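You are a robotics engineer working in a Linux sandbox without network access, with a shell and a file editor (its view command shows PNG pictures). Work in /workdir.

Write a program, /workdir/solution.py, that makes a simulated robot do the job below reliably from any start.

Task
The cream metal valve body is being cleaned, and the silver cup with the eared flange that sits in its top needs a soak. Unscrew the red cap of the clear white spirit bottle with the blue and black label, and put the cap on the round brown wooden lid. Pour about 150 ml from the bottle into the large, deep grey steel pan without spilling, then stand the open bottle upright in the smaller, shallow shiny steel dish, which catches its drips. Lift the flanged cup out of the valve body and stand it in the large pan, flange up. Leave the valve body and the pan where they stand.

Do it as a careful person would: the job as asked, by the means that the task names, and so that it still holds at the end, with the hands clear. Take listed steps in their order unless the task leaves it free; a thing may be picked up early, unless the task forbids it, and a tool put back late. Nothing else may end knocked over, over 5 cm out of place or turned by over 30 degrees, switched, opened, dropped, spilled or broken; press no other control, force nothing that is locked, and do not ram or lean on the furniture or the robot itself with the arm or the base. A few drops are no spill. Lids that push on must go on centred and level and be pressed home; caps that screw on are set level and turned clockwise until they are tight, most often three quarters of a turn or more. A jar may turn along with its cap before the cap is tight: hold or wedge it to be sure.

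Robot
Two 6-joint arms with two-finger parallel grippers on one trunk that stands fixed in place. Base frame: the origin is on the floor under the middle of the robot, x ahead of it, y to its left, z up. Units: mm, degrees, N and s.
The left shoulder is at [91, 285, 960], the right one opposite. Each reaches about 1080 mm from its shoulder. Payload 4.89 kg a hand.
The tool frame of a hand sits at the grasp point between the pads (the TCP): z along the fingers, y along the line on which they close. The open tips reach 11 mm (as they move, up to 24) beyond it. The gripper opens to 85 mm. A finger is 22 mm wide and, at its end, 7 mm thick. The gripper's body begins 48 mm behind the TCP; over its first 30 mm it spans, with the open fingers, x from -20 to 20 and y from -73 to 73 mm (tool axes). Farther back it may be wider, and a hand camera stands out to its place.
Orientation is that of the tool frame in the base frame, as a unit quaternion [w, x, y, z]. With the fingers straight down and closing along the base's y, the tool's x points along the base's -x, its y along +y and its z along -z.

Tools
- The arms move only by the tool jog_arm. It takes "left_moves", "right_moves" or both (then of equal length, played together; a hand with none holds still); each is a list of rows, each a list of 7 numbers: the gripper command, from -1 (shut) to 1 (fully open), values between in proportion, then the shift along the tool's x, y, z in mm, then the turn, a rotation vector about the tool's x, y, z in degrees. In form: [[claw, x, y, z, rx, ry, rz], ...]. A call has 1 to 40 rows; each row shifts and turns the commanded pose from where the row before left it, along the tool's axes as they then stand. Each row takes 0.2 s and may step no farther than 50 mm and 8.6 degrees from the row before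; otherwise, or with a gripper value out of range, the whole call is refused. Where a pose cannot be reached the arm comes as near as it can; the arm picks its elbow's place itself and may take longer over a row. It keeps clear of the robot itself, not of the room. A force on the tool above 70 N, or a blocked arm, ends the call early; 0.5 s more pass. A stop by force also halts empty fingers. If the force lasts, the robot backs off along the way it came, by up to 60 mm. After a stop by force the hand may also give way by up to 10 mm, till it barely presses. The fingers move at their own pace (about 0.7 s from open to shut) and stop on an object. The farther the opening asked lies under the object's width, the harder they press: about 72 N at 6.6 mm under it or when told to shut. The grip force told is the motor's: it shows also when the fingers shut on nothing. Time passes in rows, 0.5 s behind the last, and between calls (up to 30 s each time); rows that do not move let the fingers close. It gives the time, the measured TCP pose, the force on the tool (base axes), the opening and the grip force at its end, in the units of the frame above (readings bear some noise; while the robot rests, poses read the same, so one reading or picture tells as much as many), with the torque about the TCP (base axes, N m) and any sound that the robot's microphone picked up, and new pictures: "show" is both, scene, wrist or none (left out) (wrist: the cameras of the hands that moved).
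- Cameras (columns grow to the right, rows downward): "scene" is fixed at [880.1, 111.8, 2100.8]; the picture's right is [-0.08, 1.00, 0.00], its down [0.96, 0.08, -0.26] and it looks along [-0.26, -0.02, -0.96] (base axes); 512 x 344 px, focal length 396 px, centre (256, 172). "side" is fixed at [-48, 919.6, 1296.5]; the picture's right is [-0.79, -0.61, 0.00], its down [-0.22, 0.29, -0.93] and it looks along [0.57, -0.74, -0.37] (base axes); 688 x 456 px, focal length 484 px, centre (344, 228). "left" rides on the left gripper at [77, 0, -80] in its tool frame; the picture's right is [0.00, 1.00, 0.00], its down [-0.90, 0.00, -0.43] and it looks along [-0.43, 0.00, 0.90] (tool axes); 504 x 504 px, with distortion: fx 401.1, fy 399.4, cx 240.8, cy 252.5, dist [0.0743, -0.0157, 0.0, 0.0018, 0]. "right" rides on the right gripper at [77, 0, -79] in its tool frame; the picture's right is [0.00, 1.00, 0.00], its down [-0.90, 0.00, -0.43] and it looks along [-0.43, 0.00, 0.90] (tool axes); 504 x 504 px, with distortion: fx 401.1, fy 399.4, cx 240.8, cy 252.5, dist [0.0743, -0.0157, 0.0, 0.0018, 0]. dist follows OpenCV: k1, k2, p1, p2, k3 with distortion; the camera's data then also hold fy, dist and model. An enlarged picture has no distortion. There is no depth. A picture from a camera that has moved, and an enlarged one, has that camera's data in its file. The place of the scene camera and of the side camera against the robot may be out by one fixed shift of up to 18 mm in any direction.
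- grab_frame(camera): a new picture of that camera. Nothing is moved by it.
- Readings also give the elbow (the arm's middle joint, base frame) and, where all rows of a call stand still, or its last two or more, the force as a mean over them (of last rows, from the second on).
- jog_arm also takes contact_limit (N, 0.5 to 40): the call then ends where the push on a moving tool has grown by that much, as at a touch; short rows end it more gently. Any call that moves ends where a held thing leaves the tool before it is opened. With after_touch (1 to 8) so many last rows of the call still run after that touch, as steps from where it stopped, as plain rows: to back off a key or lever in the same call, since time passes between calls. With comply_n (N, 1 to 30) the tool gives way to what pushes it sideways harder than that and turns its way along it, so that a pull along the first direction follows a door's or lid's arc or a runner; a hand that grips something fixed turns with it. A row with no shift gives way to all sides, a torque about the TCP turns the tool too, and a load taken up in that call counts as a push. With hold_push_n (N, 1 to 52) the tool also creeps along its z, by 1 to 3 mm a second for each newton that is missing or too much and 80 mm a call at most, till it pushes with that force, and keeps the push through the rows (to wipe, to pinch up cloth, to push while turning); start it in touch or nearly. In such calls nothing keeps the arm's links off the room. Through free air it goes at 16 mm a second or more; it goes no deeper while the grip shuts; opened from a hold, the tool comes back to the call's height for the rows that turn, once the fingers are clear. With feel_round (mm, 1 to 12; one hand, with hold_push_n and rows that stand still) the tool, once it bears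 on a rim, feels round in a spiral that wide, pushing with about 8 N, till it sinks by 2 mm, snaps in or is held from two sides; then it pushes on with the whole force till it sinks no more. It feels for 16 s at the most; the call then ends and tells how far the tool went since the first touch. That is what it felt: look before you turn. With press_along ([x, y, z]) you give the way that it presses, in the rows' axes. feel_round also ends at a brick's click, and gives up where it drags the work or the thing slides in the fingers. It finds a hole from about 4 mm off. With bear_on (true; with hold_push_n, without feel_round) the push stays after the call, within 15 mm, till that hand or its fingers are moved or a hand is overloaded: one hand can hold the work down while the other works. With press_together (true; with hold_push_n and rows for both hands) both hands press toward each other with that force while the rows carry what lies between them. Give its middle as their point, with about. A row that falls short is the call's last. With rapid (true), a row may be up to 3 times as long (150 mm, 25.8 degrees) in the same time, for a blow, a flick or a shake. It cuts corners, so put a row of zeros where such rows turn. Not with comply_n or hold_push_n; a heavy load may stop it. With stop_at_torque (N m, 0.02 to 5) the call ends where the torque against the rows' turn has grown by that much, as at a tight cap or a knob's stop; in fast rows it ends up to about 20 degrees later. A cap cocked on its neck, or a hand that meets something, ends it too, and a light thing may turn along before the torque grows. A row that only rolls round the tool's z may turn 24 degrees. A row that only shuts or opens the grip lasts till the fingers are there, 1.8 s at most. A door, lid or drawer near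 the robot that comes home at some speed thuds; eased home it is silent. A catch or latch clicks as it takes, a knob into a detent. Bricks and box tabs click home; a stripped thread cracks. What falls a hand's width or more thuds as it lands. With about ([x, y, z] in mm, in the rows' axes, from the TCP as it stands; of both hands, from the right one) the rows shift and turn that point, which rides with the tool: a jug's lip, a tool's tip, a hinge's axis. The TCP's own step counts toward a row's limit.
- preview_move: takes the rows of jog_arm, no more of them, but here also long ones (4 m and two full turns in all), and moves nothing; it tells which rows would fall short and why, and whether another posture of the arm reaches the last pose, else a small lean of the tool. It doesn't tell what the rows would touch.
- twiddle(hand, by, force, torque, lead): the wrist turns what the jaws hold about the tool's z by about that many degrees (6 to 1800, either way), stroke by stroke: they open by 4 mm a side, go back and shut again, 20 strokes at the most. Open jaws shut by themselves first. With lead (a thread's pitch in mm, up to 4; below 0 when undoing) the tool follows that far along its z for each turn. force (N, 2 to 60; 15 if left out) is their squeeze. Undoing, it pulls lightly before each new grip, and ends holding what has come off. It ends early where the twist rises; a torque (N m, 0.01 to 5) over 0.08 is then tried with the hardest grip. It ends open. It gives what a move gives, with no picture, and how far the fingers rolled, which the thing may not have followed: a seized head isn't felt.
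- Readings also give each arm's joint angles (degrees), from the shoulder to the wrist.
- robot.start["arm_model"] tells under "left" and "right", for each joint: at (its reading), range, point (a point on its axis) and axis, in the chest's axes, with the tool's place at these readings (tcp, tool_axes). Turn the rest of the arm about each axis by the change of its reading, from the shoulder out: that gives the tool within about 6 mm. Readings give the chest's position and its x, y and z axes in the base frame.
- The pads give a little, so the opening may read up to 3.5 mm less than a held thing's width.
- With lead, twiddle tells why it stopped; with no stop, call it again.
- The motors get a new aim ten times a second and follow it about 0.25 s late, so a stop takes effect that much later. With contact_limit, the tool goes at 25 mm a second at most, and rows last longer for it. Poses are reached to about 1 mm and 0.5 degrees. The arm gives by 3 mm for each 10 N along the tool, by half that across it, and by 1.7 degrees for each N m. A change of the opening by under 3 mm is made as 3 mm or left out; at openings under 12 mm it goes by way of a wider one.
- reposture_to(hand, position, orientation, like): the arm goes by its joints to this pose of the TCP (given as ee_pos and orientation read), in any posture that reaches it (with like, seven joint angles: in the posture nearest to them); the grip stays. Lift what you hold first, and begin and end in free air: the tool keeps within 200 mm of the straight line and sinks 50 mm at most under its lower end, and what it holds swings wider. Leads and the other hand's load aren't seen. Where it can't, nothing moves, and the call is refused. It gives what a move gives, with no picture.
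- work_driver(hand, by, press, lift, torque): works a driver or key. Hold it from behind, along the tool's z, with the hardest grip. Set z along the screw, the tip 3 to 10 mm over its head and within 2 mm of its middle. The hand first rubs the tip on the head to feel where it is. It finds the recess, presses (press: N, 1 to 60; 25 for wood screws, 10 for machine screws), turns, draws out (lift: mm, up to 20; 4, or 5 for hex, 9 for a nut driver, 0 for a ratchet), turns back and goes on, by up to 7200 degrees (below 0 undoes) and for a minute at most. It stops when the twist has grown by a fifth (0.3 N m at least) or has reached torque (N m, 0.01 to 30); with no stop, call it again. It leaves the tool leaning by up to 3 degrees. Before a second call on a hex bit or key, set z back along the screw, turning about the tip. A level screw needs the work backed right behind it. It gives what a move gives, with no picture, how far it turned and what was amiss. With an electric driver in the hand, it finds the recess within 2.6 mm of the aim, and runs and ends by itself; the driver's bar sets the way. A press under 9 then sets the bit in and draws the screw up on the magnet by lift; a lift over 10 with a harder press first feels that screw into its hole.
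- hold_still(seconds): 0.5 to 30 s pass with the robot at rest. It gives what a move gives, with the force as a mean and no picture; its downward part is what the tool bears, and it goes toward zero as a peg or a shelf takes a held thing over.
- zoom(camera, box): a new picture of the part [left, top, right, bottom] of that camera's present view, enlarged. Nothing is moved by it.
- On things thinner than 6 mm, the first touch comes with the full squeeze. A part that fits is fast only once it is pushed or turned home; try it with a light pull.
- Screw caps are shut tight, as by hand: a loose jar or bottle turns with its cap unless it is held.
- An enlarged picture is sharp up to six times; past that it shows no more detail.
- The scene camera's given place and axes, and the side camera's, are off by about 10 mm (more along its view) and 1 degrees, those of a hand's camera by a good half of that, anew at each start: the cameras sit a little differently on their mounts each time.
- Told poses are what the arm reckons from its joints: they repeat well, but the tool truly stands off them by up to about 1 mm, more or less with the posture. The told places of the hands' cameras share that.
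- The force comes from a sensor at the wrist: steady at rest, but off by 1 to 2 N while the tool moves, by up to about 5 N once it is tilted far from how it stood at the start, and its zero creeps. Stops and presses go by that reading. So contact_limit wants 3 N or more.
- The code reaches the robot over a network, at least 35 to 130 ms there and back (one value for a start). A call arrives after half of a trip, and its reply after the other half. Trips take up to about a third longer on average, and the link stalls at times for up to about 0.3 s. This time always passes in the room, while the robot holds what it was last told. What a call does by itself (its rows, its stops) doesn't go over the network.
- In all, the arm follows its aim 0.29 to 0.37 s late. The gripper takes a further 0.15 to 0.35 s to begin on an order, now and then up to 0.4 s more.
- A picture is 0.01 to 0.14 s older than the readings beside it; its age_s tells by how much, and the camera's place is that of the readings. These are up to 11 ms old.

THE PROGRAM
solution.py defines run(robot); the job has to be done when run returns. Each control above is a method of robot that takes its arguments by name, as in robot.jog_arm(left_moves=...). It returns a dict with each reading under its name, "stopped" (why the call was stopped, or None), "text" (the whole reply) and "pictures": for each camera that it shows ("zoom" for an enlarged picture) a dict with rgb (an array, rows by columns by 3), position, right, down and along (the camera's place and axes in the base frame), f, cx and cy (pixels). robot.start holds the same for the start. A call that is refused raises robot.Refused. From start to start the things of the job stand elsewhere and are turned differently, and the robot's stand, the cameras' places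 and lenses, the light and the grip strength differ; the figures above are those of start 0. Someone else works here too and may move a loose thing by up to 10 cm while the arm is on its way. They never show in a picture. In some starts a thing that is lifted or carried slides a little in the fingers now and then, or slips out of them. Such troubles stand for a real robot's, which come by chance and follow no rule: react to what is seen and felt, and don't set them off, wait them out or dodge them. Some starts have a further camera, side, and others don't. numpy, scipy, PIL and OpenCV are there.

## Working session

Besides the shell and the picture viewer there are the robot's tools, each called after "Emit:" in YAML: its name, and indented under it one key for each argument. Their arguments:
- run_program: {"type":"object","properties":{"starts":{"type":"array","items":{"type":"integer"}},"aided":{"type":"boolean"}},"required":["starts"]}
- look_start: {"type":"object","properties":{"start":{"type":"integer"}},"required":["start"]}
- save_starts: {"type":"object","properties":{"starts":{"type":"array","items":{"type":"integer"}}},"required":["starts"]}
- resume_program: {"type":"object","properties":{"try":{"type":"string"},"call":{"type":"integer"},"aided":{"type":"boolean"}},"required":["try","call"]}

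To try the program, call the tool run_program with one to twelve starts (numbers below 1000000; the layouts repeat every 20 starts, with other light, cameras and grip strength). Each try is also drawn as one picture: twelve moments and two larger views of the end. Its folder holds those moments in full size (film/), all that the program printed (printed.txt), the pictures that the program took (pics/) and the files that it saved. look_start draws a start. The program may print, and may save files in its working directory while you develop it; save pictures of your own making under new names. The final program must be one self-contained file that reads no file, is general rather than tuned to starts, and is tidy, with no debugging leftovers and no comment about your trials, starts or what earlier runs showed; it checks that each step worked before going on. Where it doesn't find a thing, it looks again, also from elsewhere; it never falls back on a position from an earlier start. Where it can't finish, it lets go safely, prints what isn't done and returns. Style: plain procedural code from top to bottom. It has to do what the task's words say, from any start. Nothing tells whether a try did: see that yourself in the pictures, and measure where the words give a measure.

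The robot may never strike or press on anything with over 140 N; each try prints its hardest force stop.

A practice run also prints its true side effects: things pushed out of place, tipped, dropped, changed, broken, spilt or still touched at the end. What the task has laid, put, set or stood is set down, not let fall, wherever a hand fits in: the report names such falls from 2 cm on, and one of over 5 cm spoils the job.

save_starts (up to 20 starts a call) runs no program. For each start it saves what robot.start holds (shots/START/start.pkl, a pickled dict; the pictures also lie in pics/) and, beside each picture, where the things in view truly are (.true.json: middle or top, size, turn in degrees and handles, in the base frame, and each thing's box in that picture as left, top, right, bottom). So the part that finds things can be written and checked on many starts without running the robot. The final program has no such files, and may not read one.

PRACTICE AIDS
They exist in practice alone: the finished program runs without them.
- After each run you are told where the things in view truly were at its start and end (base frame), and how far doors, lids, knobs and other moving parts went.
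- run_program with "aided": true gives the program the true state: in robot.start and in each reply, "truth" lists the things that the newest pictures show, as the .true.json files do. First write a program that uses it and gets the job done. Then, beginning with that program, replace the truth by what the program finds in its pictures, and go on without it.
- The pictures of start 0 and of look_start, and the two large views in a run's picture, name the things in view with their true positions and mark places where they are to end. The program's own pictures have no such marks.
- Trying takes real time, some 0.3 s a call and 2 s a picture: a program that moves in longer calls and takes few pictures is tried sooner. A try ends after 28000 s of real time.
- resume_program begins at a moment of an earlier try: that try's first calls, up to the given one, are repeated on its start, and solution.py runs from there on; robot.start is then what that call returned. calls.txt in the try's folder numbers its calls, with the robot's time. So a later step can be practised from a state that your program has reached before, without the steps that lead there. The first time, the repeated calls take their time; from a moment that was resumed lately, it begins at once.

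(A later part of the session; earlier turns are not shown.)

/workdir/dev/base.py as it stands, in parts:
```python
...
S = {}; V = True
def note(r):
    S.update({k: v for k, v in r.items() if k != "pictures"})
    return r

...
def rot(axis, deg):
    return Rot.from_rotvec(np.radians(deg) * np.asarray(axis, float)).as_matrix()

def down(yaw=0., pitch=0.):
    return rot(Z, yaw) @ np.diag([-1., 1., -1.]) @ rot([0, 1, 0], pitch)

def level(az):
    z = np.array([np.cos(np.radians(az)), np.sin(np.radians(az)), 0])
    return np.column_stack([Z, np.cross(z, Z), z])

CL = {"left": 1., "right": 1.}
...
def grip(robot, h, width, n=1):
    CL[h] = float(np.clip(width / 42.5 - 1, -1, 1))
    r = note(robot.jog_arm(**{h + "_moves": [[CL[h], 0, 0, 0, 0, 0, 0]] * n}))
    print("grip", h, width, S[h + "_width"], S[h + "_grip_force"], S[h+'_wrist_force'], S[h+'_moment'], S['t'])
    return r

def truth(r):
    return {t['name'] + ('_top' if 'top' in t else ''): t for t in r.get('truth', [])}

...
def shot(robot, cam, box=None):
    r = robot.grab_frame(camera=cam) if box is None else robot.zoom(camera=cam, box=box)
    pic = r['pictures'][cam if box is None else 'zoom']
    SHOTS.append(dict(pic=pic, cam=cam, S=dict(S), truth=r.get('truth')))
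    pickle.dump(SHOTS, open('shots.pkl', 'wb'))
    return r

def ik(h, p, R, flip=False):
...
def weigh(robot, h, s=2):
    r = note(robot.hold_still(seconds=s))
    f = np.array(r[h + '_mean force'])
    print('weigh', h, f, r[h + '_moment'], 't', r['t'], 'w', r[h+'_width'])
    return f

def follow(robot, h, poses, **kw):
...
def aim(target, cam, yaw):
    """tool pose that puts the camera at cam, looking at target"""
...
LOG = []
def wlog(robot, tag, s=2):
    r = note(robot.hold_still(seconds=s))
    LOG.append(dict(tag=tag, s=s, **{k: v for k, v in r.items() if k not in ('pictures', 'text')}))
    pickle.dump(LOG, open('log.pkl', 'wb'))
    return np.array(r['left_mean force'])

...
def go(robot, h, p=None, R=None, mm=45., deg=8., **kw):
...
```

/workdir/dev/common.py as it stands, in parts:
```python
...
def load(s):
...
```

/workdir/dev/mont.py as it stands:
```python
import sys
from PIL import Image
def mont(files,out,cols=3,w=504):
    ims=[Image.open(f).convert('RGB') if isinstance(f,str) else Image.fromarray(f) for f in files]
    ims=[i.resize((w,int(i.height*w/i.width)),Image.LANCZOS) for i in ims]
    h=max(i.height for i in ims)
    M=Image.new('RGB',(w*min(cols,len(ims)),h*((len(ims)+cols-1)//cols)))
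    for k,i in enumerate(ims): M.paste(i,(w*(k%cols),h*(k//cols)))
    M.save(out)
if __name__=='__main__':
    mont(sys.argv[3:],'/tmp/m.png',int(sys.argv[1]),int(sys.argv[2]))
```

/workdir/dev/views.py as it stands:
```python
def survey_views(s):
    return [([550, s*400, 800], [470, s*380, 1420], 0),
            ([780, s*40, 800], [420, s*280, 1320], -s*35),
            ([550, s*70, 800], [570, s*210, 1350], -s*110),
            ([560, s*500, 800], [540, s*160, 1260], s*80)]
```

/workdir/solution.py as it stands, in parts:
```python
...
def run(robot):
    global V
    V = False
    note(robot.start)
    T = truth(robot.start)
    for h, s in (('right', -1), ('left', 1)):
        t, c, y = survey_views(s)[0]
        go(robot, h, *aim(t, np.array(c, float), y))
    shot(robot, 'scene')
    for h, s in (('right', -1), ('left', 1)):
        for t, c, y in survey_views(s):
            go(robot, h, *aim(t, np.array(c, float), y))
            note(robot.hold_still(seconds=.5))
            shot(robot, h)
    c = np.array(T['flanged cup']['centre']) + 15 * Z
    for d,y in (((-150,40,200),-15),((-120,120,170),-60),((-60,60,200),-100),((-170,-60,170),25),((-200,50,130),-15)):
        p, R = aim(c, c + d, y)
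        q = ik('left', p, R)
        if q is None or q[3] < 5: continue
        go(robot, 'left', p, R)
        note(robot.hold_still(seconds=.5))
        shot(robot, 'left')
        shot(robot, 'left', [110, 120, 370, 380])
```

View /tmp/m.png

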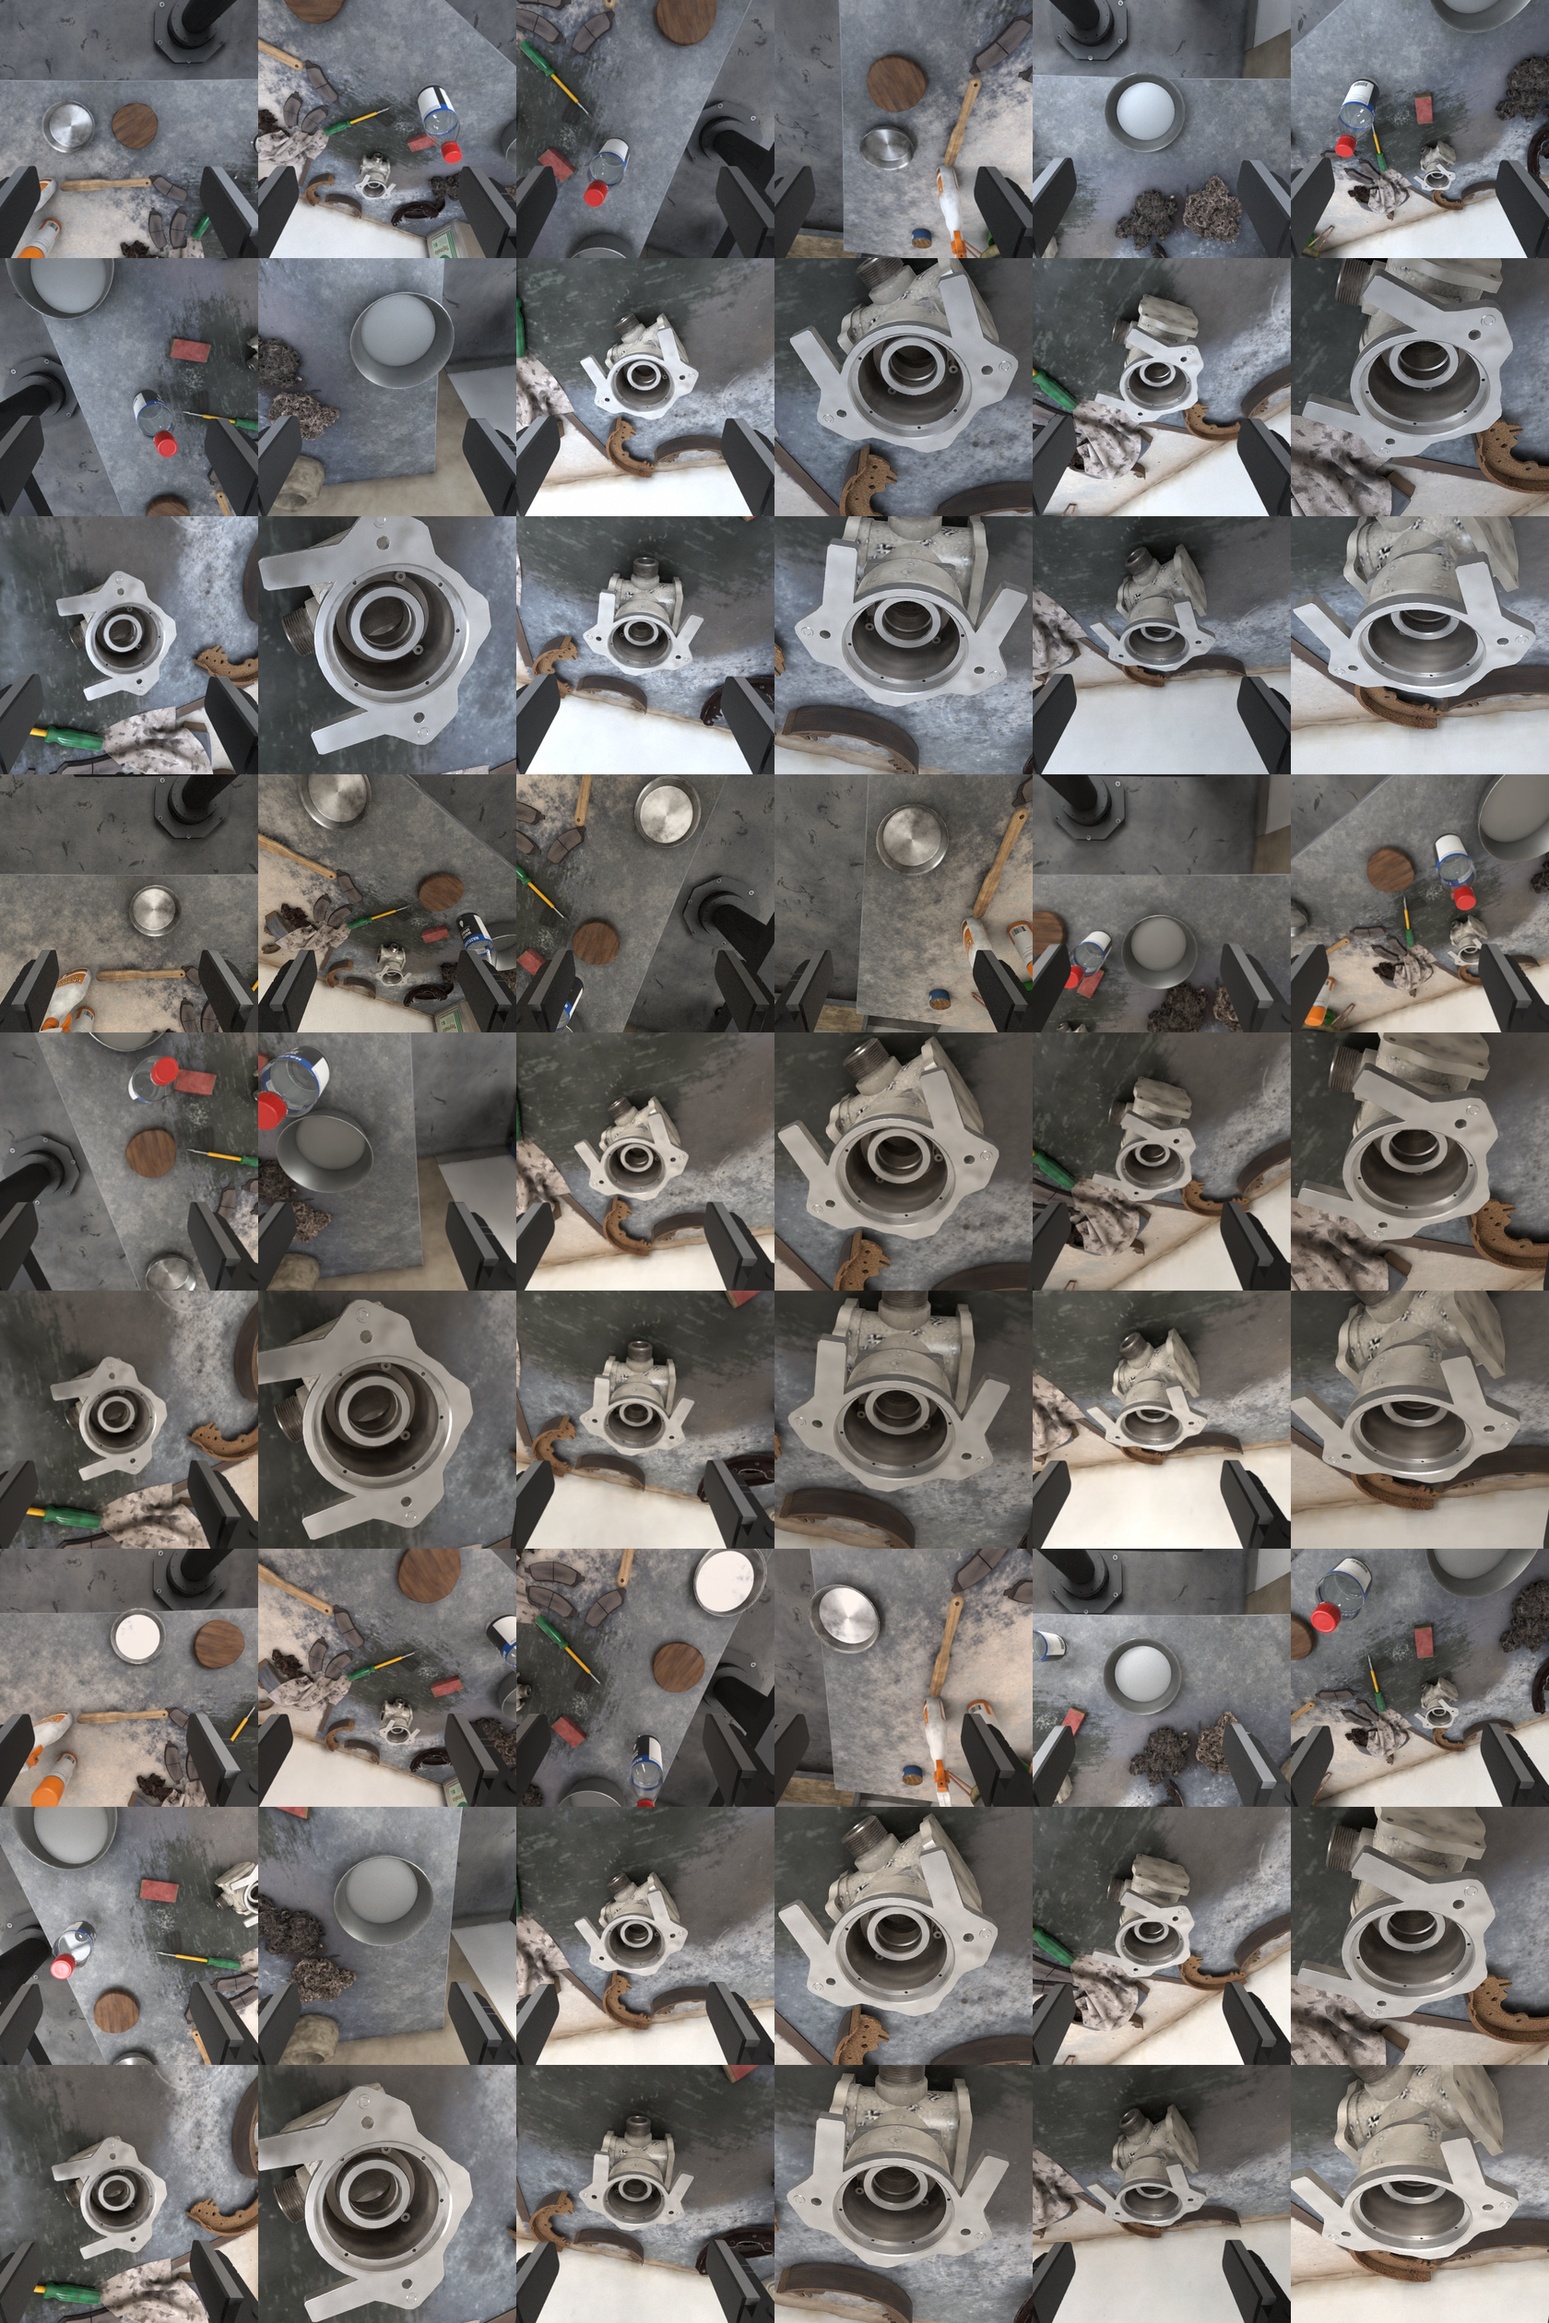

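```bash
cd /workdir/dev; cat > v1.py <<'E'
# ---------------------------------------------------------------- cameras

def make_view(picture, camera):
    """A picture together with its lens and the camera's told place."""
    axes = np.column_stack([picture["right"], picture["down"], picture["along"]])
    return {"camera": camera, "rgb": np.ascontiguousarray(picture["rgb"], np.uint8),
            "place": np.array(picture["position"], float), "axes": Rotation.from_matrix(axes).as_matrix(),
            "f": np.array([picture["f"], picture.get("fy", picture["f"])], float),
            "centre": np.array([picture["cx"], picture["cy"]], float) - 0.5,
            "dist": np.array(picture.get("dist", np.zeros(5)), float)}


def camera_pose(view, mounts=None):
    """The camera's place and axes, corrected for how it sits on its mount."""
    mount = (mounts or WORLD["mounts"]).get(view["camera"], np.zeros(6))
    turn = Rotation.from_rotvec(mount[3:], degrees=True).as_matrix()
    return view["place"] + view["axes"] @ mount[:3], view["axes"] @ turn


def distort(view, xy):
    k1, k2, p1, p2, k3 = view["dist"][:5]
    x, y = xy[..., 0], xy[..., 1]
    r2 = np.minimum(x * x + y * y, 1.5)
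    gain = 1 + r2 * (k1 + r2 * (k2 + r2 * k3))
    return np.stack([x * gain + 2 * p1 * x * y + p2 * (r2 + 2 * x * x),
                     y * gain + 2 * p2 * x * y + p1 * (r2 + 2 * y * y)], -1)


def project(view, points):
    """Pixels of points given in the base frame."""
    place, axes = camera_pose(view)
    local = (np.asarray(points, float) - place) @ axes
    xy = np.clip(local[..., :2] / np.maximum(local[..., 2:], 1e-3), -5, 5)
    return distort(view, xy) * view["f"] + view["centre"]


def sight_lines(view, pixels, mounts=None):
    """The camera's place and the directions in which it sees these pixels."""
    place, axes = camera_pose(view, mounts)
    xy = seen = (np.asarray(pixels, float) - view["centre"]) / view["f"]
    for _ in range(5):
        xy = xy + seen - distort(view, xy)
    return place, np.concatenate([xy, np.ones_like(xy[..., :1])], -1) @ axes.T


def on_plane(view, pixels, height, mounts=None):
    place, rays = sight_lines(view, pixels, mounts)
    return place + rays * (height - place[2]) / rays[..., 2:]


def in_sight(view, pixels):
    """Which pixels lie in the picture, and not where a hand camera sees its own open fingers."""
    rows, columns = view["rgb"].shape[:2]
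    inside = (pixels > 2).all(-1) & (pixels < [columns - 3, rows - 3]).all(-1)
    if view["camera"] in SIDE:
        x, y = np.moveaxis((pixels - view["centre"]) / view["f"], -1, 0)
        inside &= (np.abs(x) < 0.31) | (y < 0.12)
    return inside


def sample(image, pixels):
    pixels = pixels.astype(np.float32)
    return cv2.remap(image, pixels[..., 0], pixels[..., 1], cv2.INTER_LINEAR, borderMode=cv2.BORDER_REPLICATE)


def grid(low, high, step, height):
    """Points of a level grid; its rows run along the base's x, its columns along y."""
    x, y = np.meshgrid(np.arange(low[0], high[0], step), np.arange(low[1], high[1], step), indexing="ij")
    return np.dstack([x, y, np.full(x.shape, float(height))])


def top_view(view, points):
    """The picture laid onto a grid, and which of the grid it covers."""
    pixels = project(view, points)
    return sample(view["rgb"].astype(np.float32), pixels), in_sight(view, pixels)


def bench_matches(views, reach):
    """Pixels that show the same patch of the bench top, for each pair of views."""
    step, half = 2.0, 16
    points = grid(*WORK_AREA, step, WORLD["bench"])
    maps = []
    for view in views:
        rgb, seen = top_view(view, points)
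        grey = np.log(rgb.mean(2) + 10)
        grain = np.tanh((cv2.GaussianBlur(grey, None, 0.8) - cv2.GaussianBlur(grey, None, 4)) / 0.08)
        whole = cv2.erode(seen.astype(np.uint8), np.ones((2 * half + 1,) * 2, np.uint8)) > 0
        maps.append((grain, whole))
    edge = half + reach
    spots = [(r, c) for r in range(edge, points.shape[0] - edge, 20) for c in range(edge, points.shape[1] - edge, 20)]
    matches = []
    for i, j in itertools.combinations(range(len(views)), 2):
        pairs = []
        for r, c in spots:
            if not (maps[i][1][r, c] and maps[j][1][r, c]):
                continue
            fit = cv2.matchTemplate(maps[j][0][r - edge:r + edge + 1, c - edge:c + edge + 1],
                                    maps[i][0][r - half:r + half + 1, c - half:c + half + 1], cv2.TM_CCOEFF_NORMED)
            a, b = np.unravel_index(fit.argmax(), fit.shape)
            if fit[a, b] > 0.6 and 0 < min(a, b) and max(a, b) < 2 * reach:
                shift = [a - reach + vertex(fit[a - 1:a + 2, b]), b - reach + vertex(fit[a, b - 1:b + 2]), 0]
                pairs.append([points[r, c], points[r, c] + step * np.array(shift)])
        if len(pairs) > 3:
            pairs = np.array(pairs)
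            matches.append((views[i], project(views[i], pairs[:, 0]), views[j], project(views[j], pairs[:, 1])))
    return matches


def vertex(three):
    """Where the parabola through three neighbouring values peaks."""
    return 0.5 * (three[0] - three[2]) / np.minimum(three[0] - 2 * three[1] + three[2], -1e-9)


def calibrate(views):
    """Find the bench's height and how the cameras sit on their mounts, so that all views agree."""
    cameras = sorted({view["camera"] for view in views})
    spread = np.concatenate([[4.0] * 3 + [0.4] * 3 if name in SIDE else [12.0] * 3 + [1.0] * 3 for name in cameras])

    def mismatch(values, matches):
        mounts = dict(zip(cameras, values[1:].reshape(-1, 6)))
        gaps = [(on_plane(a, at_a, values[0], mounts) - on_plane(b, at_b, values[0], mounts))[:, :2].ravel()
                for a, at_a, b, at_b in matches]
        return np.concatenate(gaps + [0.5 * values[1:] / spread])

    values = np.concatenate([[WORLD["bench"]], np.zeros(len(spread))])
    for reach, scales in ((22, (10.0, 2.0)), (3, (0.5,))):
        matches = bench_matches(views, reach)
        for scale in scales:
            values = least_squares(mismatch, values, args=(matches,), loss="cauchy", f_scale=scale,
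                                   x_scale=np.concatenate([[5.0], spread]), max_nfev=40).x
        WORLD["bench"], WORLD["mounts"] = values[0], dict(zip(cameras, values[1:].reshape(-1, 6)))
    return int((np.abs(mismatch(values, matches)) < 1).sum())


E
cat > head.py <<'E'
import itertools
import cv2
import numpy as np
from scipy.optimize import least_squares
from scipy.spatial.transform import Rotation
UP = np.array([0.0, 0.0, 1.0])
SIDE = {"left": 1.0, "right": -1.0}
WORK_AREA = ((320, -760), (1120, 800))
WORLD = {"mounts": {}, "bench": 800.0}
E
cat > lib.py <<'E'
import pickle, glob, os, time
for f in ['head.py']+sorted(os.path.basename(x) for x in glob.glob('/workdir/dev/v[0-9].py')): exec(open('/workdir/dev/'+f).read())
np.set_printoptions(precision=2, suppress=True, linewidth=180)
def shots(run):
    L=pickle.load(open(f'/workdir/runs/{run}/shots.pkl','rb'))
    V=[]
    for l in L:
        v=make_view(l['pic'],l['cam']); v['S']=l['S']; v['T']={t['name'] + ('_top' if 'top' in t else ''): t for t in (l['truth'] or [])}; V.append(v)
    return V
E
python3 -c "
from lib import *
for run in ('007_start7','007_start3','007_start14'):
    V=shots(run)
    for b,sel in ((800,V[:9]),(770,V[:9]),(800,V[1:9])):
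        WORLD.update(mounts={},bench=b); t=time.time()
        n=calibrate(sel); print(run,n,round(time.time()-t,1),round(WORLD['bench'],2),WORLD['mounts'])
"

```

```text
007_start7 2674 5.1 800.82 {'left': array([ 2.82, -3.47, -3.01, -0.25,  0.52,  0.48]), 'right': array([ 6.96,  3.19,  0.6 , -0.41, -0.07,  0.01]), 'scene': array([-6.36,  8.98, 21.27,  0.15, -0.37, -0.13])}
007_start7 2666 6.5 800.79 {'left': array([ 2.85, -3.45, -3.01, -0.24,  0.52,  0.48]), 'right': array([ 6.98,  3.18,  0.63, -0.41, -0.07,  0.01]), 'scene': array([-6.4 ,  8.86, 21.26,  0.15, -0.37, -0.13])}
007_start7 1288 2.9 800.87 {'left': array([ 3.32, -4.13, -2.77, -0.31,  0.48,  0.46]), 'right': array([ 7.1 ,  3.42,  0.53, -0.39, -0.09,  0.02])}
007_start3 2088 6.4 799.43 {'left': array([ 8.01,  4.68, -2.47,  0.5 , -0.46,  0.48]), 'right': array([-3.65, -5.33, -9.56, -0.53,  0.35,  0.02]), 'scene': array([-5.86, 12.64, -5.74,  0.34,  0.78,  0.13])}
007_start3 2077 8.2 799.39 {'left': array([ 7.84,  4.54, -2.51,  0.49, -0.44,  0.48]), 'right': array([-3.66, -5.31, -9.6 , -0.53,  0.35,  0.01]), 'scene': array([-5.8 , 12.84, -5.76,  0.35,  0.78,  0.13])}
007_start3 1006 5.2 799.34 {'left': array([ 7.47,  4.55, -3.06,  0.49, -0.41,  0.49]), 'right': array([-3.95, -5.63, -9.67, -0.55,  0.37,  0.02])}
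007_start14 2800 6.7 801.25 {'left': array([ 0.37,  8.23,  7.16, -0.32, -0.35, -0.76]), 'right': array([ 0.67,  3.81,  6.17, -0.12,  0.42, -0.26]), 'scene': array([-1.09,  1.18, 10.93, -1.55, -0.31, -0.04])}
007_start14 2792 7.0 801.2 {'left': array([ 0.36,  8.17,  7.18, -0.33, -0.35, -0.76]), 'right': array([ 0.68,  3.83,  6.16, -0.12,  0.42, -0.26]), 'scene': array([-0.85,  1.4 , 10.82, -1.54, -0.32, -0.04])}
007_start14 1438 3.7 801.17 {'left': array([ 0.21,  8.05,  7.15, -0.34, -0.33, -0.76]), 'right': array([ 0.6 ,  3.86,  6.14, -0.12,  0.42, -0.26])}
```

```bash
cd /workdir/dev; cat > t_profile.py <<'E'
from lib import *
from PIL import Image
names={'wash pan':(120,90),'parts dish_top':(120,90),'wooden lid':(120,90)}
acc={k:0 for k in names}
ang=np.radians(np.arange(0,360,4.))
d=np.column_stack([np.cos(ang),np.sin(ang),0*ang]); tg=np.cross(UP,d)
CAL={}
for run in ('007_start7','007_start3','007_start14'):
    V=shots(run); WORLD.update(mounts={},bench=800.); calibrate(V[:9]); CAL[run]=dict(WORLD)
    T={}
    for v in V: T.update(v['T'])
    for v in V[1:9]:
        g=cv2.GaussianBlur(np.log(v['rgb'].astype(np.float32)+10),None,.7)
        gx,gy=cv2.Sobel(g,-1,1,0)/8,cv2.Sobel(g,-1,0,1)/8
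        for k,(R,H) in names.items():
            c=np.array(T[k].get('centre',T[k].get('top')));c[2]=800
            if not in_sight(v,project(v,c+110*d)).all(): continue
            A=[]
            for z in range(H):
                P=c+z*UP+np.arange(30,R)[:,None,None]*d
                px=project(v,P); t=project(v,P+tg)-px; t/=np.linalg.norm(t,axis=-1,keepdims=True)
                a,b=sample(gx,px),sample(gy,px)
                n2=((a*t[...,1:]-b*t[...,:1])**2).sum(-1); t2=((a*t[...,:1]+b*t[...,1:])**2).sum(-1)
                A.append(((n2-t2)/(n2+t2+.06**2)).mean(1))
            acc[k]=acc[k]+np.array(A)
pickle.dump(CAL,open('cal.pkl','wb'))
from scipy.ndimage import maximum_filter
for k,A in acc.items():
    m=(A==maximum_filter(A,5)); idx=np.argwhere(m); idx=idx[np.argsort(-A[m])][:6]
    print(k,[(int(z),int(r+30),round(float(A[z,r]),2)) for z,r in idx])
M=np.hstack([np.clip(A/A.max(),0,1)[::-1] for A in acc.values()])
Image.fromarray((M*255).astype(np.uint8)).resize((M.shape[1]*4,M.shape[0]*4),0).save('/tmp/m.png')
E
python3 t_profile.py
```

```text
wash pan [(2, 85, 4.89), (77, 104, 4.11), (71, 104, 3.75), (22, 114, 1.77), (56, 116, 1.18), (62, 93, 0.79)]
parts dish_top [(12, 63, 4.17), (40, 76, 3.6), (37, 71, 3.17), (1, 77, 1.78), (61, 64, 1.72), (54, 62, 1.7)]
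wooden lid [(35, 64, 5.58), (29, 67, 5.16), (7, 55, 1.22), (80, 70, 1.07), (0, 51, 1.05), (87, 78, 1.02)]
```

View /tmp/m.png

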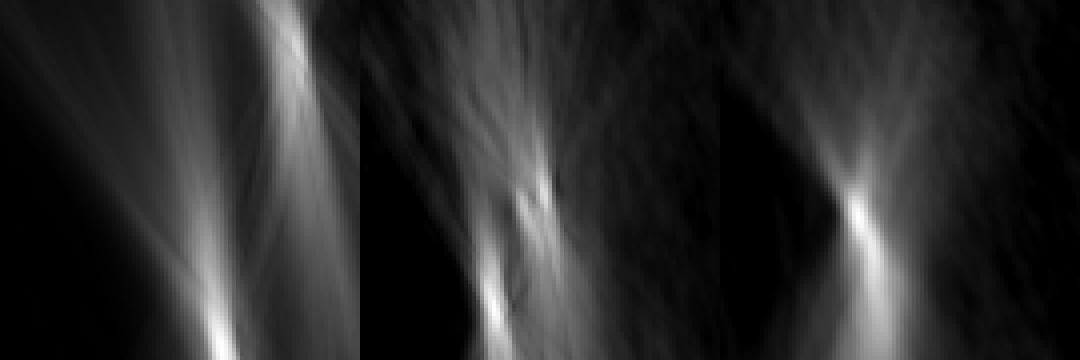

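```bash
cd /workdir/dev; cat > t_cup.py <<'E'
from lib import *
from PIL import Image
from scipy.optimize import minimize
CAL=pickle.load(open('cal.pkl','rb'))
out=[]
for run in ('007_start7','007_start3','007_start14'):
    V=shots(run); WORLD.update(CAL[run])
    c=np.array(V[9]['T']['flanged cup']['centre'])
    Zs=V[10::2]
    def frame(x): return c+[0,0,x[0]], Rotation.from_rotvec([x[1],x[2],0],degrees=True).as_matrix()@Rotation.from_euler('z',8,degrees=True).as_matrix()
    G=grid((-75,-75),(75,75),.5,0); rad=np.hypot(G[...,0],G[...,1])
    def edges(v,P):
        px=project(v,P); g=np.log(sample(v['rgb'].astype(np.float32),px).mean(2)+10)
        g=cv2.GaussianBlur(g,None,1); e=np.tanh(np.hypot(cv2.Sobel(g,-1,1,0),cv2.Sobel(g,-1,0,1))); return e
    def cost(x,s):
        o,R=frame(x); E=[cv2.GaussianBlur(edges(v,o+G@R.T),None,s) for v in Zs[:4]]
        return -(np.prod(E,0)*(rad>28)).mean()*1000
    x=np.array([28,0,-5.])
    for s in (3,1): x=minimize(cost,x,args=(s,),method='Nelder-Mead',options=dict(initial_simplex=np.vstack([x,x+3*np.eye(3)]),xatol=.02)).x
    print(run,x,WORLD['bench'])
    o,R=frame(x); G2=grid((-75,-75),(55,75),1/6,0)
    out.append(np.mean([sample(v['rgb'].astype(np.float32),project(v,o+G2@R.T)) for v in Zs[2:3]],0))
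    # zoom vs plain
    a,b=[edges(v,o+G@R.T) for v in (V[13],V[14])]; print(' zoom shift mm',np.array(cv2.phaseCorrelate(a[60:240,60:240],b[60:240,60:240])[0])*.5)
M=out[2].astype(np.uint8).copy()
for k in range(-70,80,10):
    cv2.putText(M,str(k),((k+75)*6-12,12),0,.45,(255,255,0)); cv2.putText(M,str(k),(0,(k+75)*6+4),0,.45,(255,255,0))
    for j in range(-70,60,10): cv2.drawMarker(M,((k+75)*6,(j+75)*6),(255,0,0),0,6)
Image.fromarray(M).save('/tmp/m.png')
E
python3 t_cup.py
```

```text
007_start7 [23.97  0.03 -0.21] 800.8169965891192
 zoom shift mm [-0.02 -0.03]
007_start3 [31.96  2.76 -6.48] 799.4318624612035
 zoom shift mm [-0.    0.05]
007_start14 [24.21 -1.84 -2.45] 801.2451685705312
 zoom shift mm [0.01 0.01]
```

View /tmp/m.png

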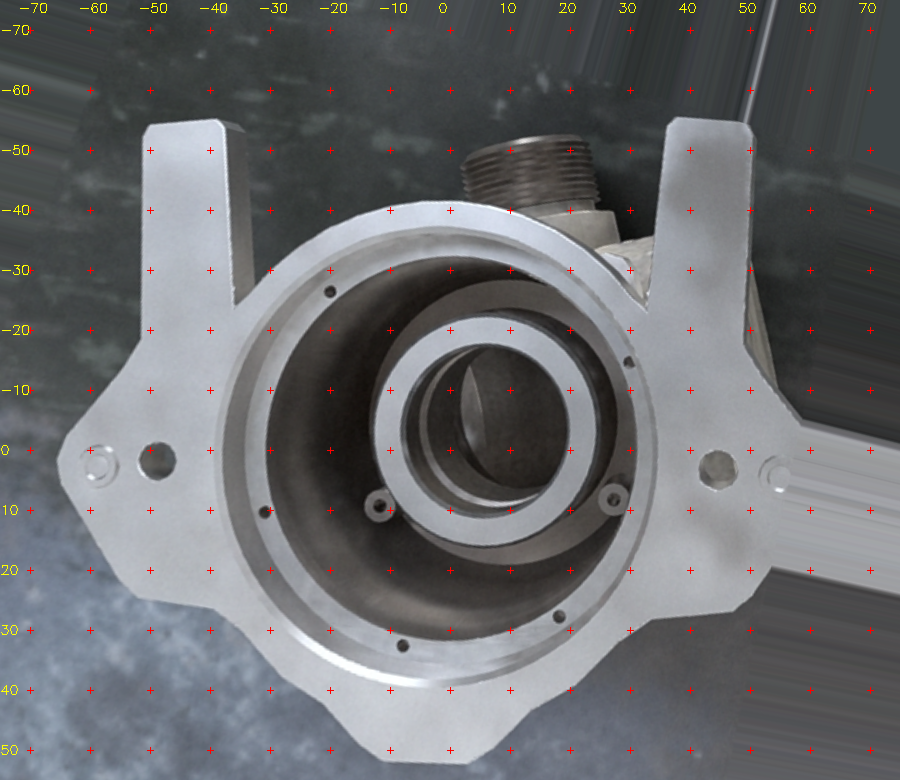

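```bash
cd /workdir/dev; python3 - <<'E'
s=open('t_cup.py').read()
s=s.replace("    x=np.array([28,0,-5.])\n","    x=min((np.array([h,7*np.cos(a),7*np.sin(a)]) for h in (24,26,28,30) for a in np.radians(np.arange(0,360,20))),key=lambda x:cost(x,1.5))\n").replace("for s in (3,1)","for s in (1,)").replace("x+3*np.eye","x+1*np.eye").replace("print(run,x,","print(run,x,cost(x,1),").replace("for v in Zs[2:3]","for v in Zs[0:1]+[V[13]]").replace("    M=out","M=out")
s=s.replace("Zs=V[10::2]","Zs=[V[10],V[12],V[13],V[16]]")
open('t_cup.py','w').write(s)
E
python3 t_cup.py
```

```text
007_start7 [28.85  2.51 -6.77] -11.483342 800.8169965891192
 zoom shift mm [-0.04 -0.02]
007_start3 [31.97  2.79 -6.49] -8.7518015 799.4318624612035
 zoom shift mm [-0.    0.05]
007_start14 [28.51  2.65 -6.68] -12.375573 801.2451685705312
 zoom shift mm [ 0. -0.]
```

View /tmp/m.png

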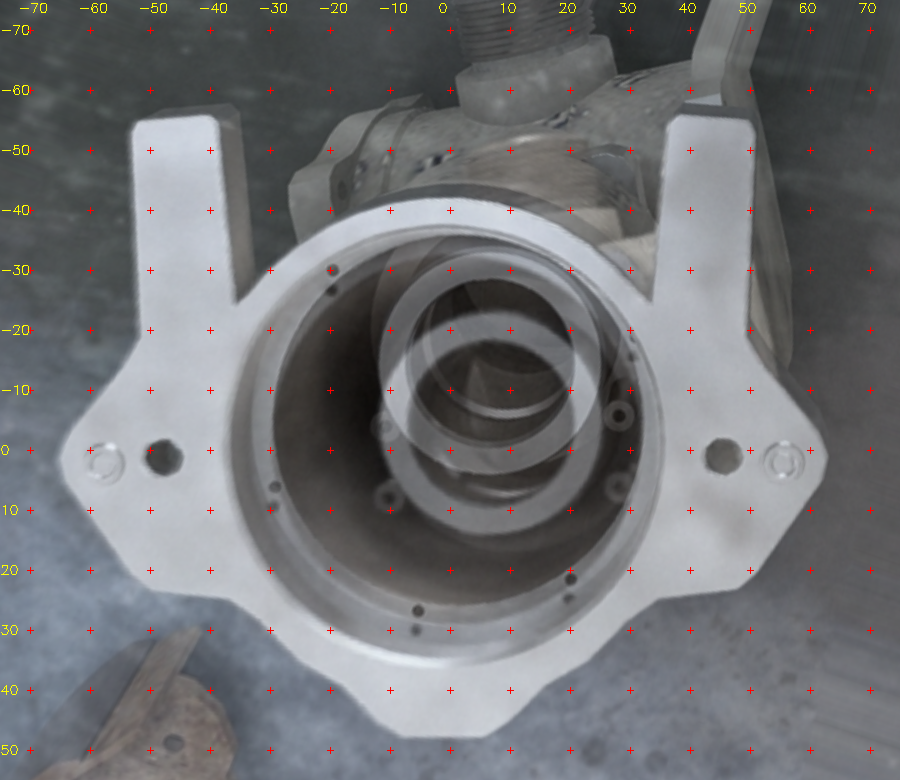

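```bash
cd /workdir; cat dev/base.py > solution.py; cat >> solution.py <<'E'

def run(robot):
    global V
    V = False
    note(robot.start)
    T = truth(robot.start)
    go(robot, 'right', [450, -350, 1250], down())
    c = np.array(T['flanged cup']['centre']) + [-1, -1, 28]
    F = Rot.from_rotvec([2.6, -6.7, 0], degrees=True).as_matrix() @ rot(Z, 8)
    def rep(tag):
        r = shot(robot, 'left'); T = truth(r)
        print(tag, [(T[k]['centre'], T[k]['yaw'], T[k]['tilt']) for k in ('flanged cup', 'valve body') if k in T], S['left_width'], S['left_wrist_force'], S['left_moment'], S['left_joint angles'])
    for name, at, R, w in (('prong', [-50, 44, 4], F @ down(0, -10), 30), ('ear', [-3, 47, 4], F @ down(0, -14), 50), ('wall', [-35, 4, 4], F @ down(-90, -17), 30)):
        p = c + F @ at
        print(name, R[:, 2], ik('left', p, R), ik('left', p + 40 * F[:, 2], R))
        grip(robot, 'left', w)
        go(robot, 'left', p - 50 * R[:, 2] - [15, 0, 0], R)
        go(robot, 'left', p - 28 * R[:, 2], R)
        go(robot, 'left', p, R, contact_limit=6)
        grip(robot, 'left', 0)
        rep('shut')
        go(robot, 'left', p + 25 * F[:, 2], R, mm=4)
        weigh(robot, 'left')
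        rep('up')
        shot(robot, 'side', [130, 100, 330, 260])
        go(robot, 'left', p, R, contact_limit=6)
        grip(robot, 'left', w)
        go(robot, 'left', p - 30 * R[:, 2], R)
        rep('back')
E
```

```text
(no output)
```

Emit:
run_program:
  starts: [19]
  aided: true

```text
start 19: the program ran to its end; ended at 54 s after 43 calls; force stops 0; side effects: none; picture: runs/008_start19/film.png
truly, at the start (base frame, mm): white spirit bottle middle [562.0, -11.0, 921.0], turned 74.0 degrees; wooden lid middle [558.0, -150.0, 819.0], turned -87.0 degrees; wash pan middle [593.0, 347.0, 838.0], turned -110.0 degrees; parts dish top [633.0, -413.0, 814.0], turned -176.0 degrees; flanged cup middle [961.0, 85.0, 905.0], turned -82.0 degrees; wash pan top [593.0, 347.0, 804.0], turned -110.0 degrees; lid middle [562.0, -11.0, 1035.0], turned 74.0 degrees
truly, at the end (base frame, mm): white spirit bottle middle [562.0, -11.0, 921.0], turned 74.0 degrees; wooden lid middle [558.0, -150.0, 819.0], turned -87.0 degrees; wash pan middle [593.0, 347.0, 838.0], turned -110.0 degrees; parts dish top [633.0, -413.0, 814.0], turned -176.0 degrees; flanged cup middle [963.0, 88.0, 911.0], turned -86.0 degrees; wash pan top [593.0, 347.0, 804.0], turned -110.0 degrees; valve body middle [961.0, 87.0, 841.0], turned -70.0 degrees; sanding block middle [782.0, 155.0, 813.0], turned -28.0 degrees; screwdriver middle [831.0, -66.0, 810.0], turned 150.0 degrees; brake pad middle [915.0, -178.0, 806.0], turned 173.0 degrees; wiping rag middle [1047.0, -192.0, 831.0], its own corners [[932.0, -112.0, 801.0], [994.0, -244.0, 823.0], [1122.0, -316.0, 850.0], [1090.0, -100.0, 801.0]], 62% lying open; brake pad middle [788.0, -205.0, 806.0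], turned -120.0 degrees; worn brakeshoe middle [1228.0, -19.0, 820.0], turned -84.0 degrees; flat iron bar middle [1182.0, -99.0, 802.0], turned 11.0 degrees; brake pad middle [922.0, -242.0, 806.0], turned -168.0 degrees; oily cotton waste middle [889.0, 423.0, 819.0]
5, 0.0, -0.05] w 14.8
grip left 30 29.6 0.0 [-0.3, 0.0, 0.3] [0.01, -0.05, 0.01] 19.1
back [([961.0, 87.0, 905.0], -88.0, 7), ([961.0, 87.0, 841.0], -70.0, 7)] 29.6 [-0.4, 0.5, 0.4] [-0.05, -0.05, -0.02] [13.3, 52.1, 0.0, 46.0, 113.3, 97.6, 20.1]
ear [ 0.35100874  0.07691486 -0.93320789] [ 12.03853744  59.88851431   0.          36.3391551  115.55185709
  98.53613046  18.37919285] [ 12.22396874  58.34606718   0.          33.4978974  111.14178995
  98.59745184  18.55616582]
grip left 50 50.7 0.0 [-0.5, -0.3, -0.1] [0.06, -0.1, 0.0] 21.4
grip left 0 34.3 72.6 [-0.6, -0.3, 0.8] [0.02, -0.04, 0.03] 27.2
shut [([962.0, 86.0, 905.0], -87.0, 7), ([961.0, 87.0, 841.0], -70.0, 7)] 34.3 [-0.6, -0.3, 0.8] [0.02, -0.04, 0.03] [12.0, 59.7, 0.0, 36.6, 115.8, 98.4, 18.5]
weigh left [-0.63 -0.21 -1.73] [0.12, -0.08, 0.0] t 32.0 w 34.3
up [([960.0, 86.0, 928.0], -87.0, 7), ([961.0, 87.0, 841.0], -70.0, 7)] 34.3 [-0.5, -0.3, -2.0] [0.12, -0.08, 0.0] [12.1, 59.0, 0.0, 34.6, 112.9, 98.7, 18.5]
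grip left 50 49.9 0.0 [-0.4, -0.1, 0.3] [0.02, -0.05, 0.03] 35.1
back [([962.0, 86.0, 905.0], -87.0, 7), ([961.0, 87.0, 841.0], -70.0, 7)] 49.9 [-0.1, 0.2, -0.1] [-0.01, -0.03, -0.02] [12.3, 57.1, 0.0, 37.6, 114.1, 98.5, 18.2]
wall [ 0.15271406 -0.24605445 -0.95714974] [  9.70283043  61.34330001   0.          31.43934547 104.12533106
  77.47905235 -72.0935739 ] [  9.8744141   60.20729667   0.          27.85748787  99.44477639
  77.51285365 -71.9212655 ]
grip left 30 30.0 0.1 [-0.2, 0.0, -0.3] [0.03, -0.07, 0.0] 37.4
grip left 0 11.7 75.9 [-0.4, 0.4, 1.2] [0.03, -0.13, 0.07] 44.7
shut [([961.0, 87.0, 905.0], -86.0, 7), ([961.0, 87.0, 841.0], -70.0, 7)] 11.7 [-0.4, 0.4, 1.2] [0.03, -0.13, 0.07] [9.6, 61.2, 0.0, 31.9, 104.8, 77.4, -71.9]
weigh left [-0.24 -0.31 -1.68] [0.04, 0.02, 0.02] t 49.4 w 11.7
up [([957.0, 84.0, 929.0], -87.0, 6), ([961.0, 87.0, 841.0], -70.0, 7)] 11.7 [-0.2, -0.4, -1.8] [0.04, 0.02, 0.02] [9.8, 60.7, 0.0, 29.1, 101.0, 77.3, -72.3]
STOPPED stopped in row 1 (left hand): the force on the tool changed by as much as was asked; the commanded pose now lies on the row's line, as far along as the tool got
go left [924.6  83.  932.8] err [-0.7 -0.2  8.1] 0.37 [9.7, 61.2, 0.0, 30.5, 103.0, 77.2, -72.0] t 51.3 F [-1.0, -0.3, 1.9] [-0.01, -0.01, -0.01] w 11.7
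grip left 30 30.4 0.1 [0.0, -0.5, 0.1] [0.07, -0.04, 0.02] 52.6
back [([963.0, 88.0, 911.0], -86.0, 3), ([961.0, 87.0, 841.0], -70.0, 7)] 30.4 [0.0, -0.3, 0.0] [0.04, -0.05, 0.03] [9.2, 59.2, 0.0, 31.5, 102.0, 77.2, -72.4]
```

```bash
cd /workdir/runs; python3 /workdir/dev/mont.py 4 300 $(ls 008*/pics/*.png | grep -v 000_ )
```

```text
(no output)
```

View /tmp/m.png

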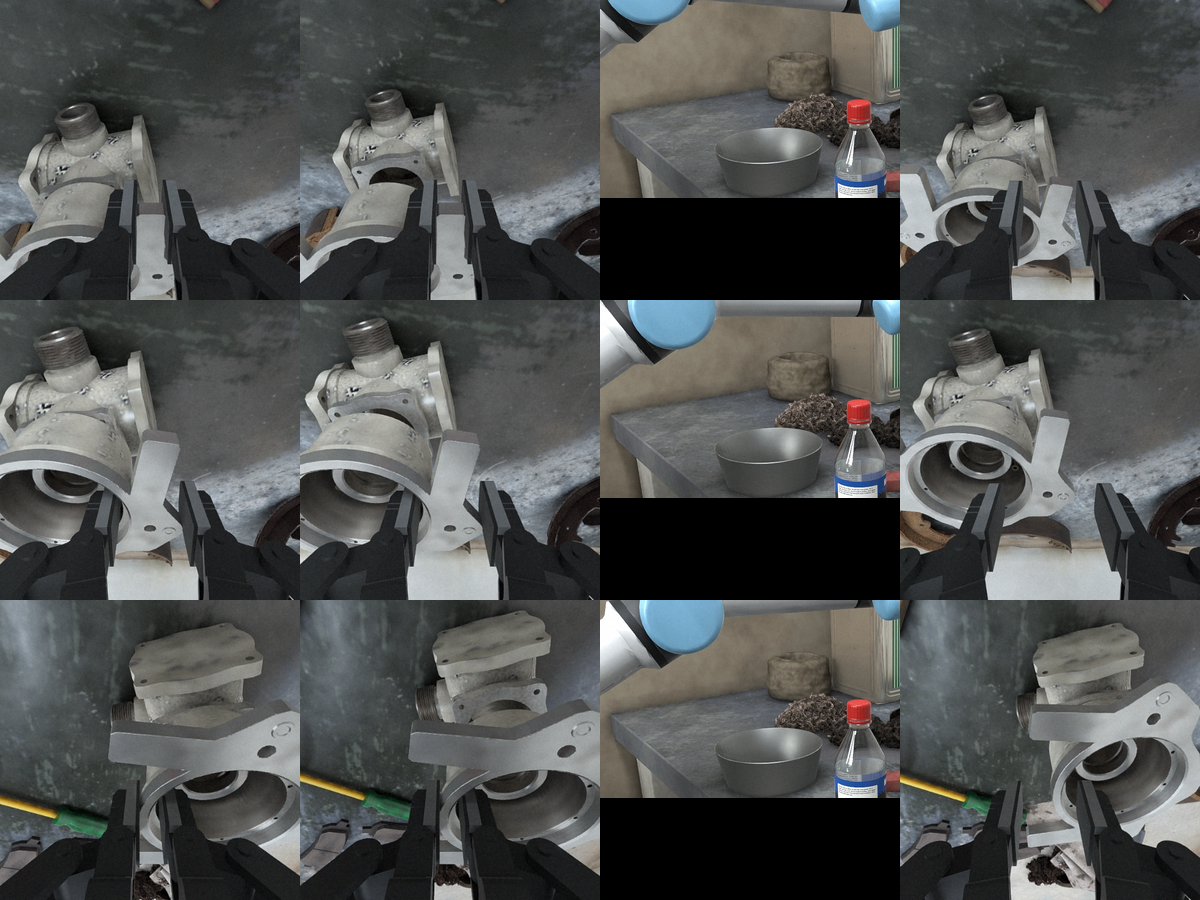

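```bash
cd /workdir; cat dev/base.py dev/views.py > solution.py; cat >> solution.py <<'E'

def run(robot):
    global V
    note(robot.start)
    CL['right'] = 1
    pan = np.array([548, 577, 838.]); b = np.array([517, 187, 921.])
    V = False
    R = level(-10)
    g = np.array([517, 187, 915.])
    go(robot, 'left', g - 100 * R[:, 2], R, mm=20)
    go(robot, 'right', [500, -100, 1250], down(0))
    for t, c, y in survey_views(-1):
        go(robot, 'right', *aim(t, np.array(c, float), y))
        note(robot.hold_still(seconds=.5))
        shot(robot, 'right')
    shot(robot, 'scene')
    go(robot, 'right', *aim(b, np.array([600, -130, 1150.]), 100))
    def side_look(c):
        go(robot, 'right', *aim(b + 10 * Z, np.array([600, -130, 1000.]), 105), mm=20)
        note(robot.hold_still(seconds=.5))
        shot(robot, 'right', [70, 80, 420, 430])
    try:
        go(robot, 'right', *aim(b + 10 * Z, np.array([600, -130, 1000.]), 105), mm=20)
        note(robot.hold_still(seconds=.5))
        shot(robot, 'right', [70, 80, 420, 430])
    except AssertionError as e: print(e)
    go(robot, 'left', g, R, mm=20)
    def multi(tag, n):
        for k in range(n):
            note(robot.jog_arm(left_moves=[[CL['left'], 4 * (-1) ** k, 0, 0, 0, 0, 0]]))
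            wlog(robot, tag, .5)
    multi('zero', 16)
    grip(robot, 'left', 69.3)
    go(robot, 'left', g + 15 * Z, R, mm=5)
    multi('full', 16)
    note(robot.hold_still(seconds=3)); shot(robot, 'left')
    go(robot, 'left', g + 110 * Z, R, mm=20)
    side = rot(Z, 90) @ R[:, 2]
    def at(th):
        Rt = rot(-R[:, 2], th) @ R
        m = np.array([pan[0], pan[1], 935.])
        return m - 128 * side + Z * (128 * max(0, np.cos(np.radians(th))) * .7), Rt
    go(robot, 'left', *at(0), mm=15)
    cur = [0.]
    def tilt(th, step=5.):
        n = int(max(1, np.ceil(abs(th - cur[0]) / step)))
        follow(robot, 'left', [at(a) for a in np.linspace(cur[0], th, n + 1)[1:]])
        cur[0] = th
    tilt(76); note(robot.hold_still(seconds=2))
    for th in (79, 82, 84, 0, 76, 83, 86, 88, 0):
        LOG.append(dict(tag='move', t=S['t'], to=th))
        tilt(th)
        for k in range(2 if th in (0, 76, 83) else 6 if th == 79 else 24): wlog(robot, th, .5)
        if th not in (76, 83):
            if th == 0: note(robot.hold_still(seconds=3))
            shot(robot, 'left')
    go(robot, 'left', g + 110 * Z, R, mm=20)
    go(robot, 'left', g + 15 * Z, R, mm=20)
    multi('rest', 16)
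    go(robot, 'left', g - 3 * Z, R, contact_limit=4)
    grip(robot, 'left', 85)
    multi('zero2', 16)
E
grep -n " 73.6 s" runs/005_start0/calls.txt
```

```text
30:30 73.6 s jog_arm
```

Emit:
resume_program:
  try: "runs/005_start0"
  call: 31
  aided: true

```text
start 0: the program ran to its end; ended at 424 s after 288 calls; force stops 0; side effects: none; picture: runs/009_start0/film.png
truly, at the start (base frame, mm): white spirit bottle middle [517.0, 187.0, 921.0], turned -17.0 degrees; wooden lid middle [500.0, -120.0, 819.0], turned -90.0 degrees; wash pan middle [548.0, 577.0, 838.0], turned 79.0 degrees; parts dish top [571.0, -406.0, 814.0], turned 163.0 degrees; flanged cup middle [911.0, 135.0, 905.0], turned -82.0 degrees; wash pan top [548.0, 577.0, 804.0], turned 79.0 degrees; lid middle [517.0, 187.0, 1035.0], turned -17.0 degrees
truly, at the end (base frame, mm): white spirit bottle middle [515.0, 187.0, 921.0], turned -25.0 degrees; wooden lid middle [500.0, -120.0, 819.0], turned -90.0 degrees; wash pan middle [548.0, 577.0, 838.0], turned 79.0 degrees; parts dish top [571.0, -406.0, 814.0], turned 163.0 degrees; flanged cup middle [911.0, 135.0, 905.0], turned -82.0 degrees; wash pan top [548.0, 577.0, 804.0], turned 79.0 degrees; sanding block middle [732.0, 205.0, 813.0], turned -28.0 degrees; brake pad middle [738.0, -155.0, 806.0], turned -120.0 degrees; screwdriver middle [781.0, -16.0, 810.0], turned 150.0 degrees; brake pad middle [865.0, -128.0, 806.0], turned 173.0 degrees; brake pad middle [872.0, -192.0, 806.0], turned -168.0 degrees; valve body middle [911.0, 135.0, 841.0], turned -70.0 degrees; wire brush middle [715.0, -350.0, 820.0], turned -86.0 degrees; steel parts dish middle [571.0, -406.0, 821.0], turned 163.0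 degrees; oily cotton waste middle [839.0, 473.0, 819.0]
truly, parts that move: degreaser spray trigger turns from 0 (shut) to 20 (open) degrees: -0 at the start, -0 to -0 on the way, -0 at the end
grip left 69.3 71.5 16.5 [-1.3, -1.3, 0.6] [-0.09, -0.05, 0.34] 144.5
STOPPED stopped in row 1 (left hand): the force on the tool changed by as much as was asked; the commanded pose now lies on the row's line, as far along as the tool got
go left [517. 187. 912.] err [-0.1 -0.5  6.1] 0.07 [13.8, 12.8, 0.0, 142.5, 65.3, -93.7, 0.0] t 389.4 F [0.0, -1.1, -0.2] [0.0, 0.08, 0.31] w 70.8
grip left 85 85.1 0.0 [-0.7, -1.3, 0.6] [-0.04, 0.11, 0.27] 390.7
```

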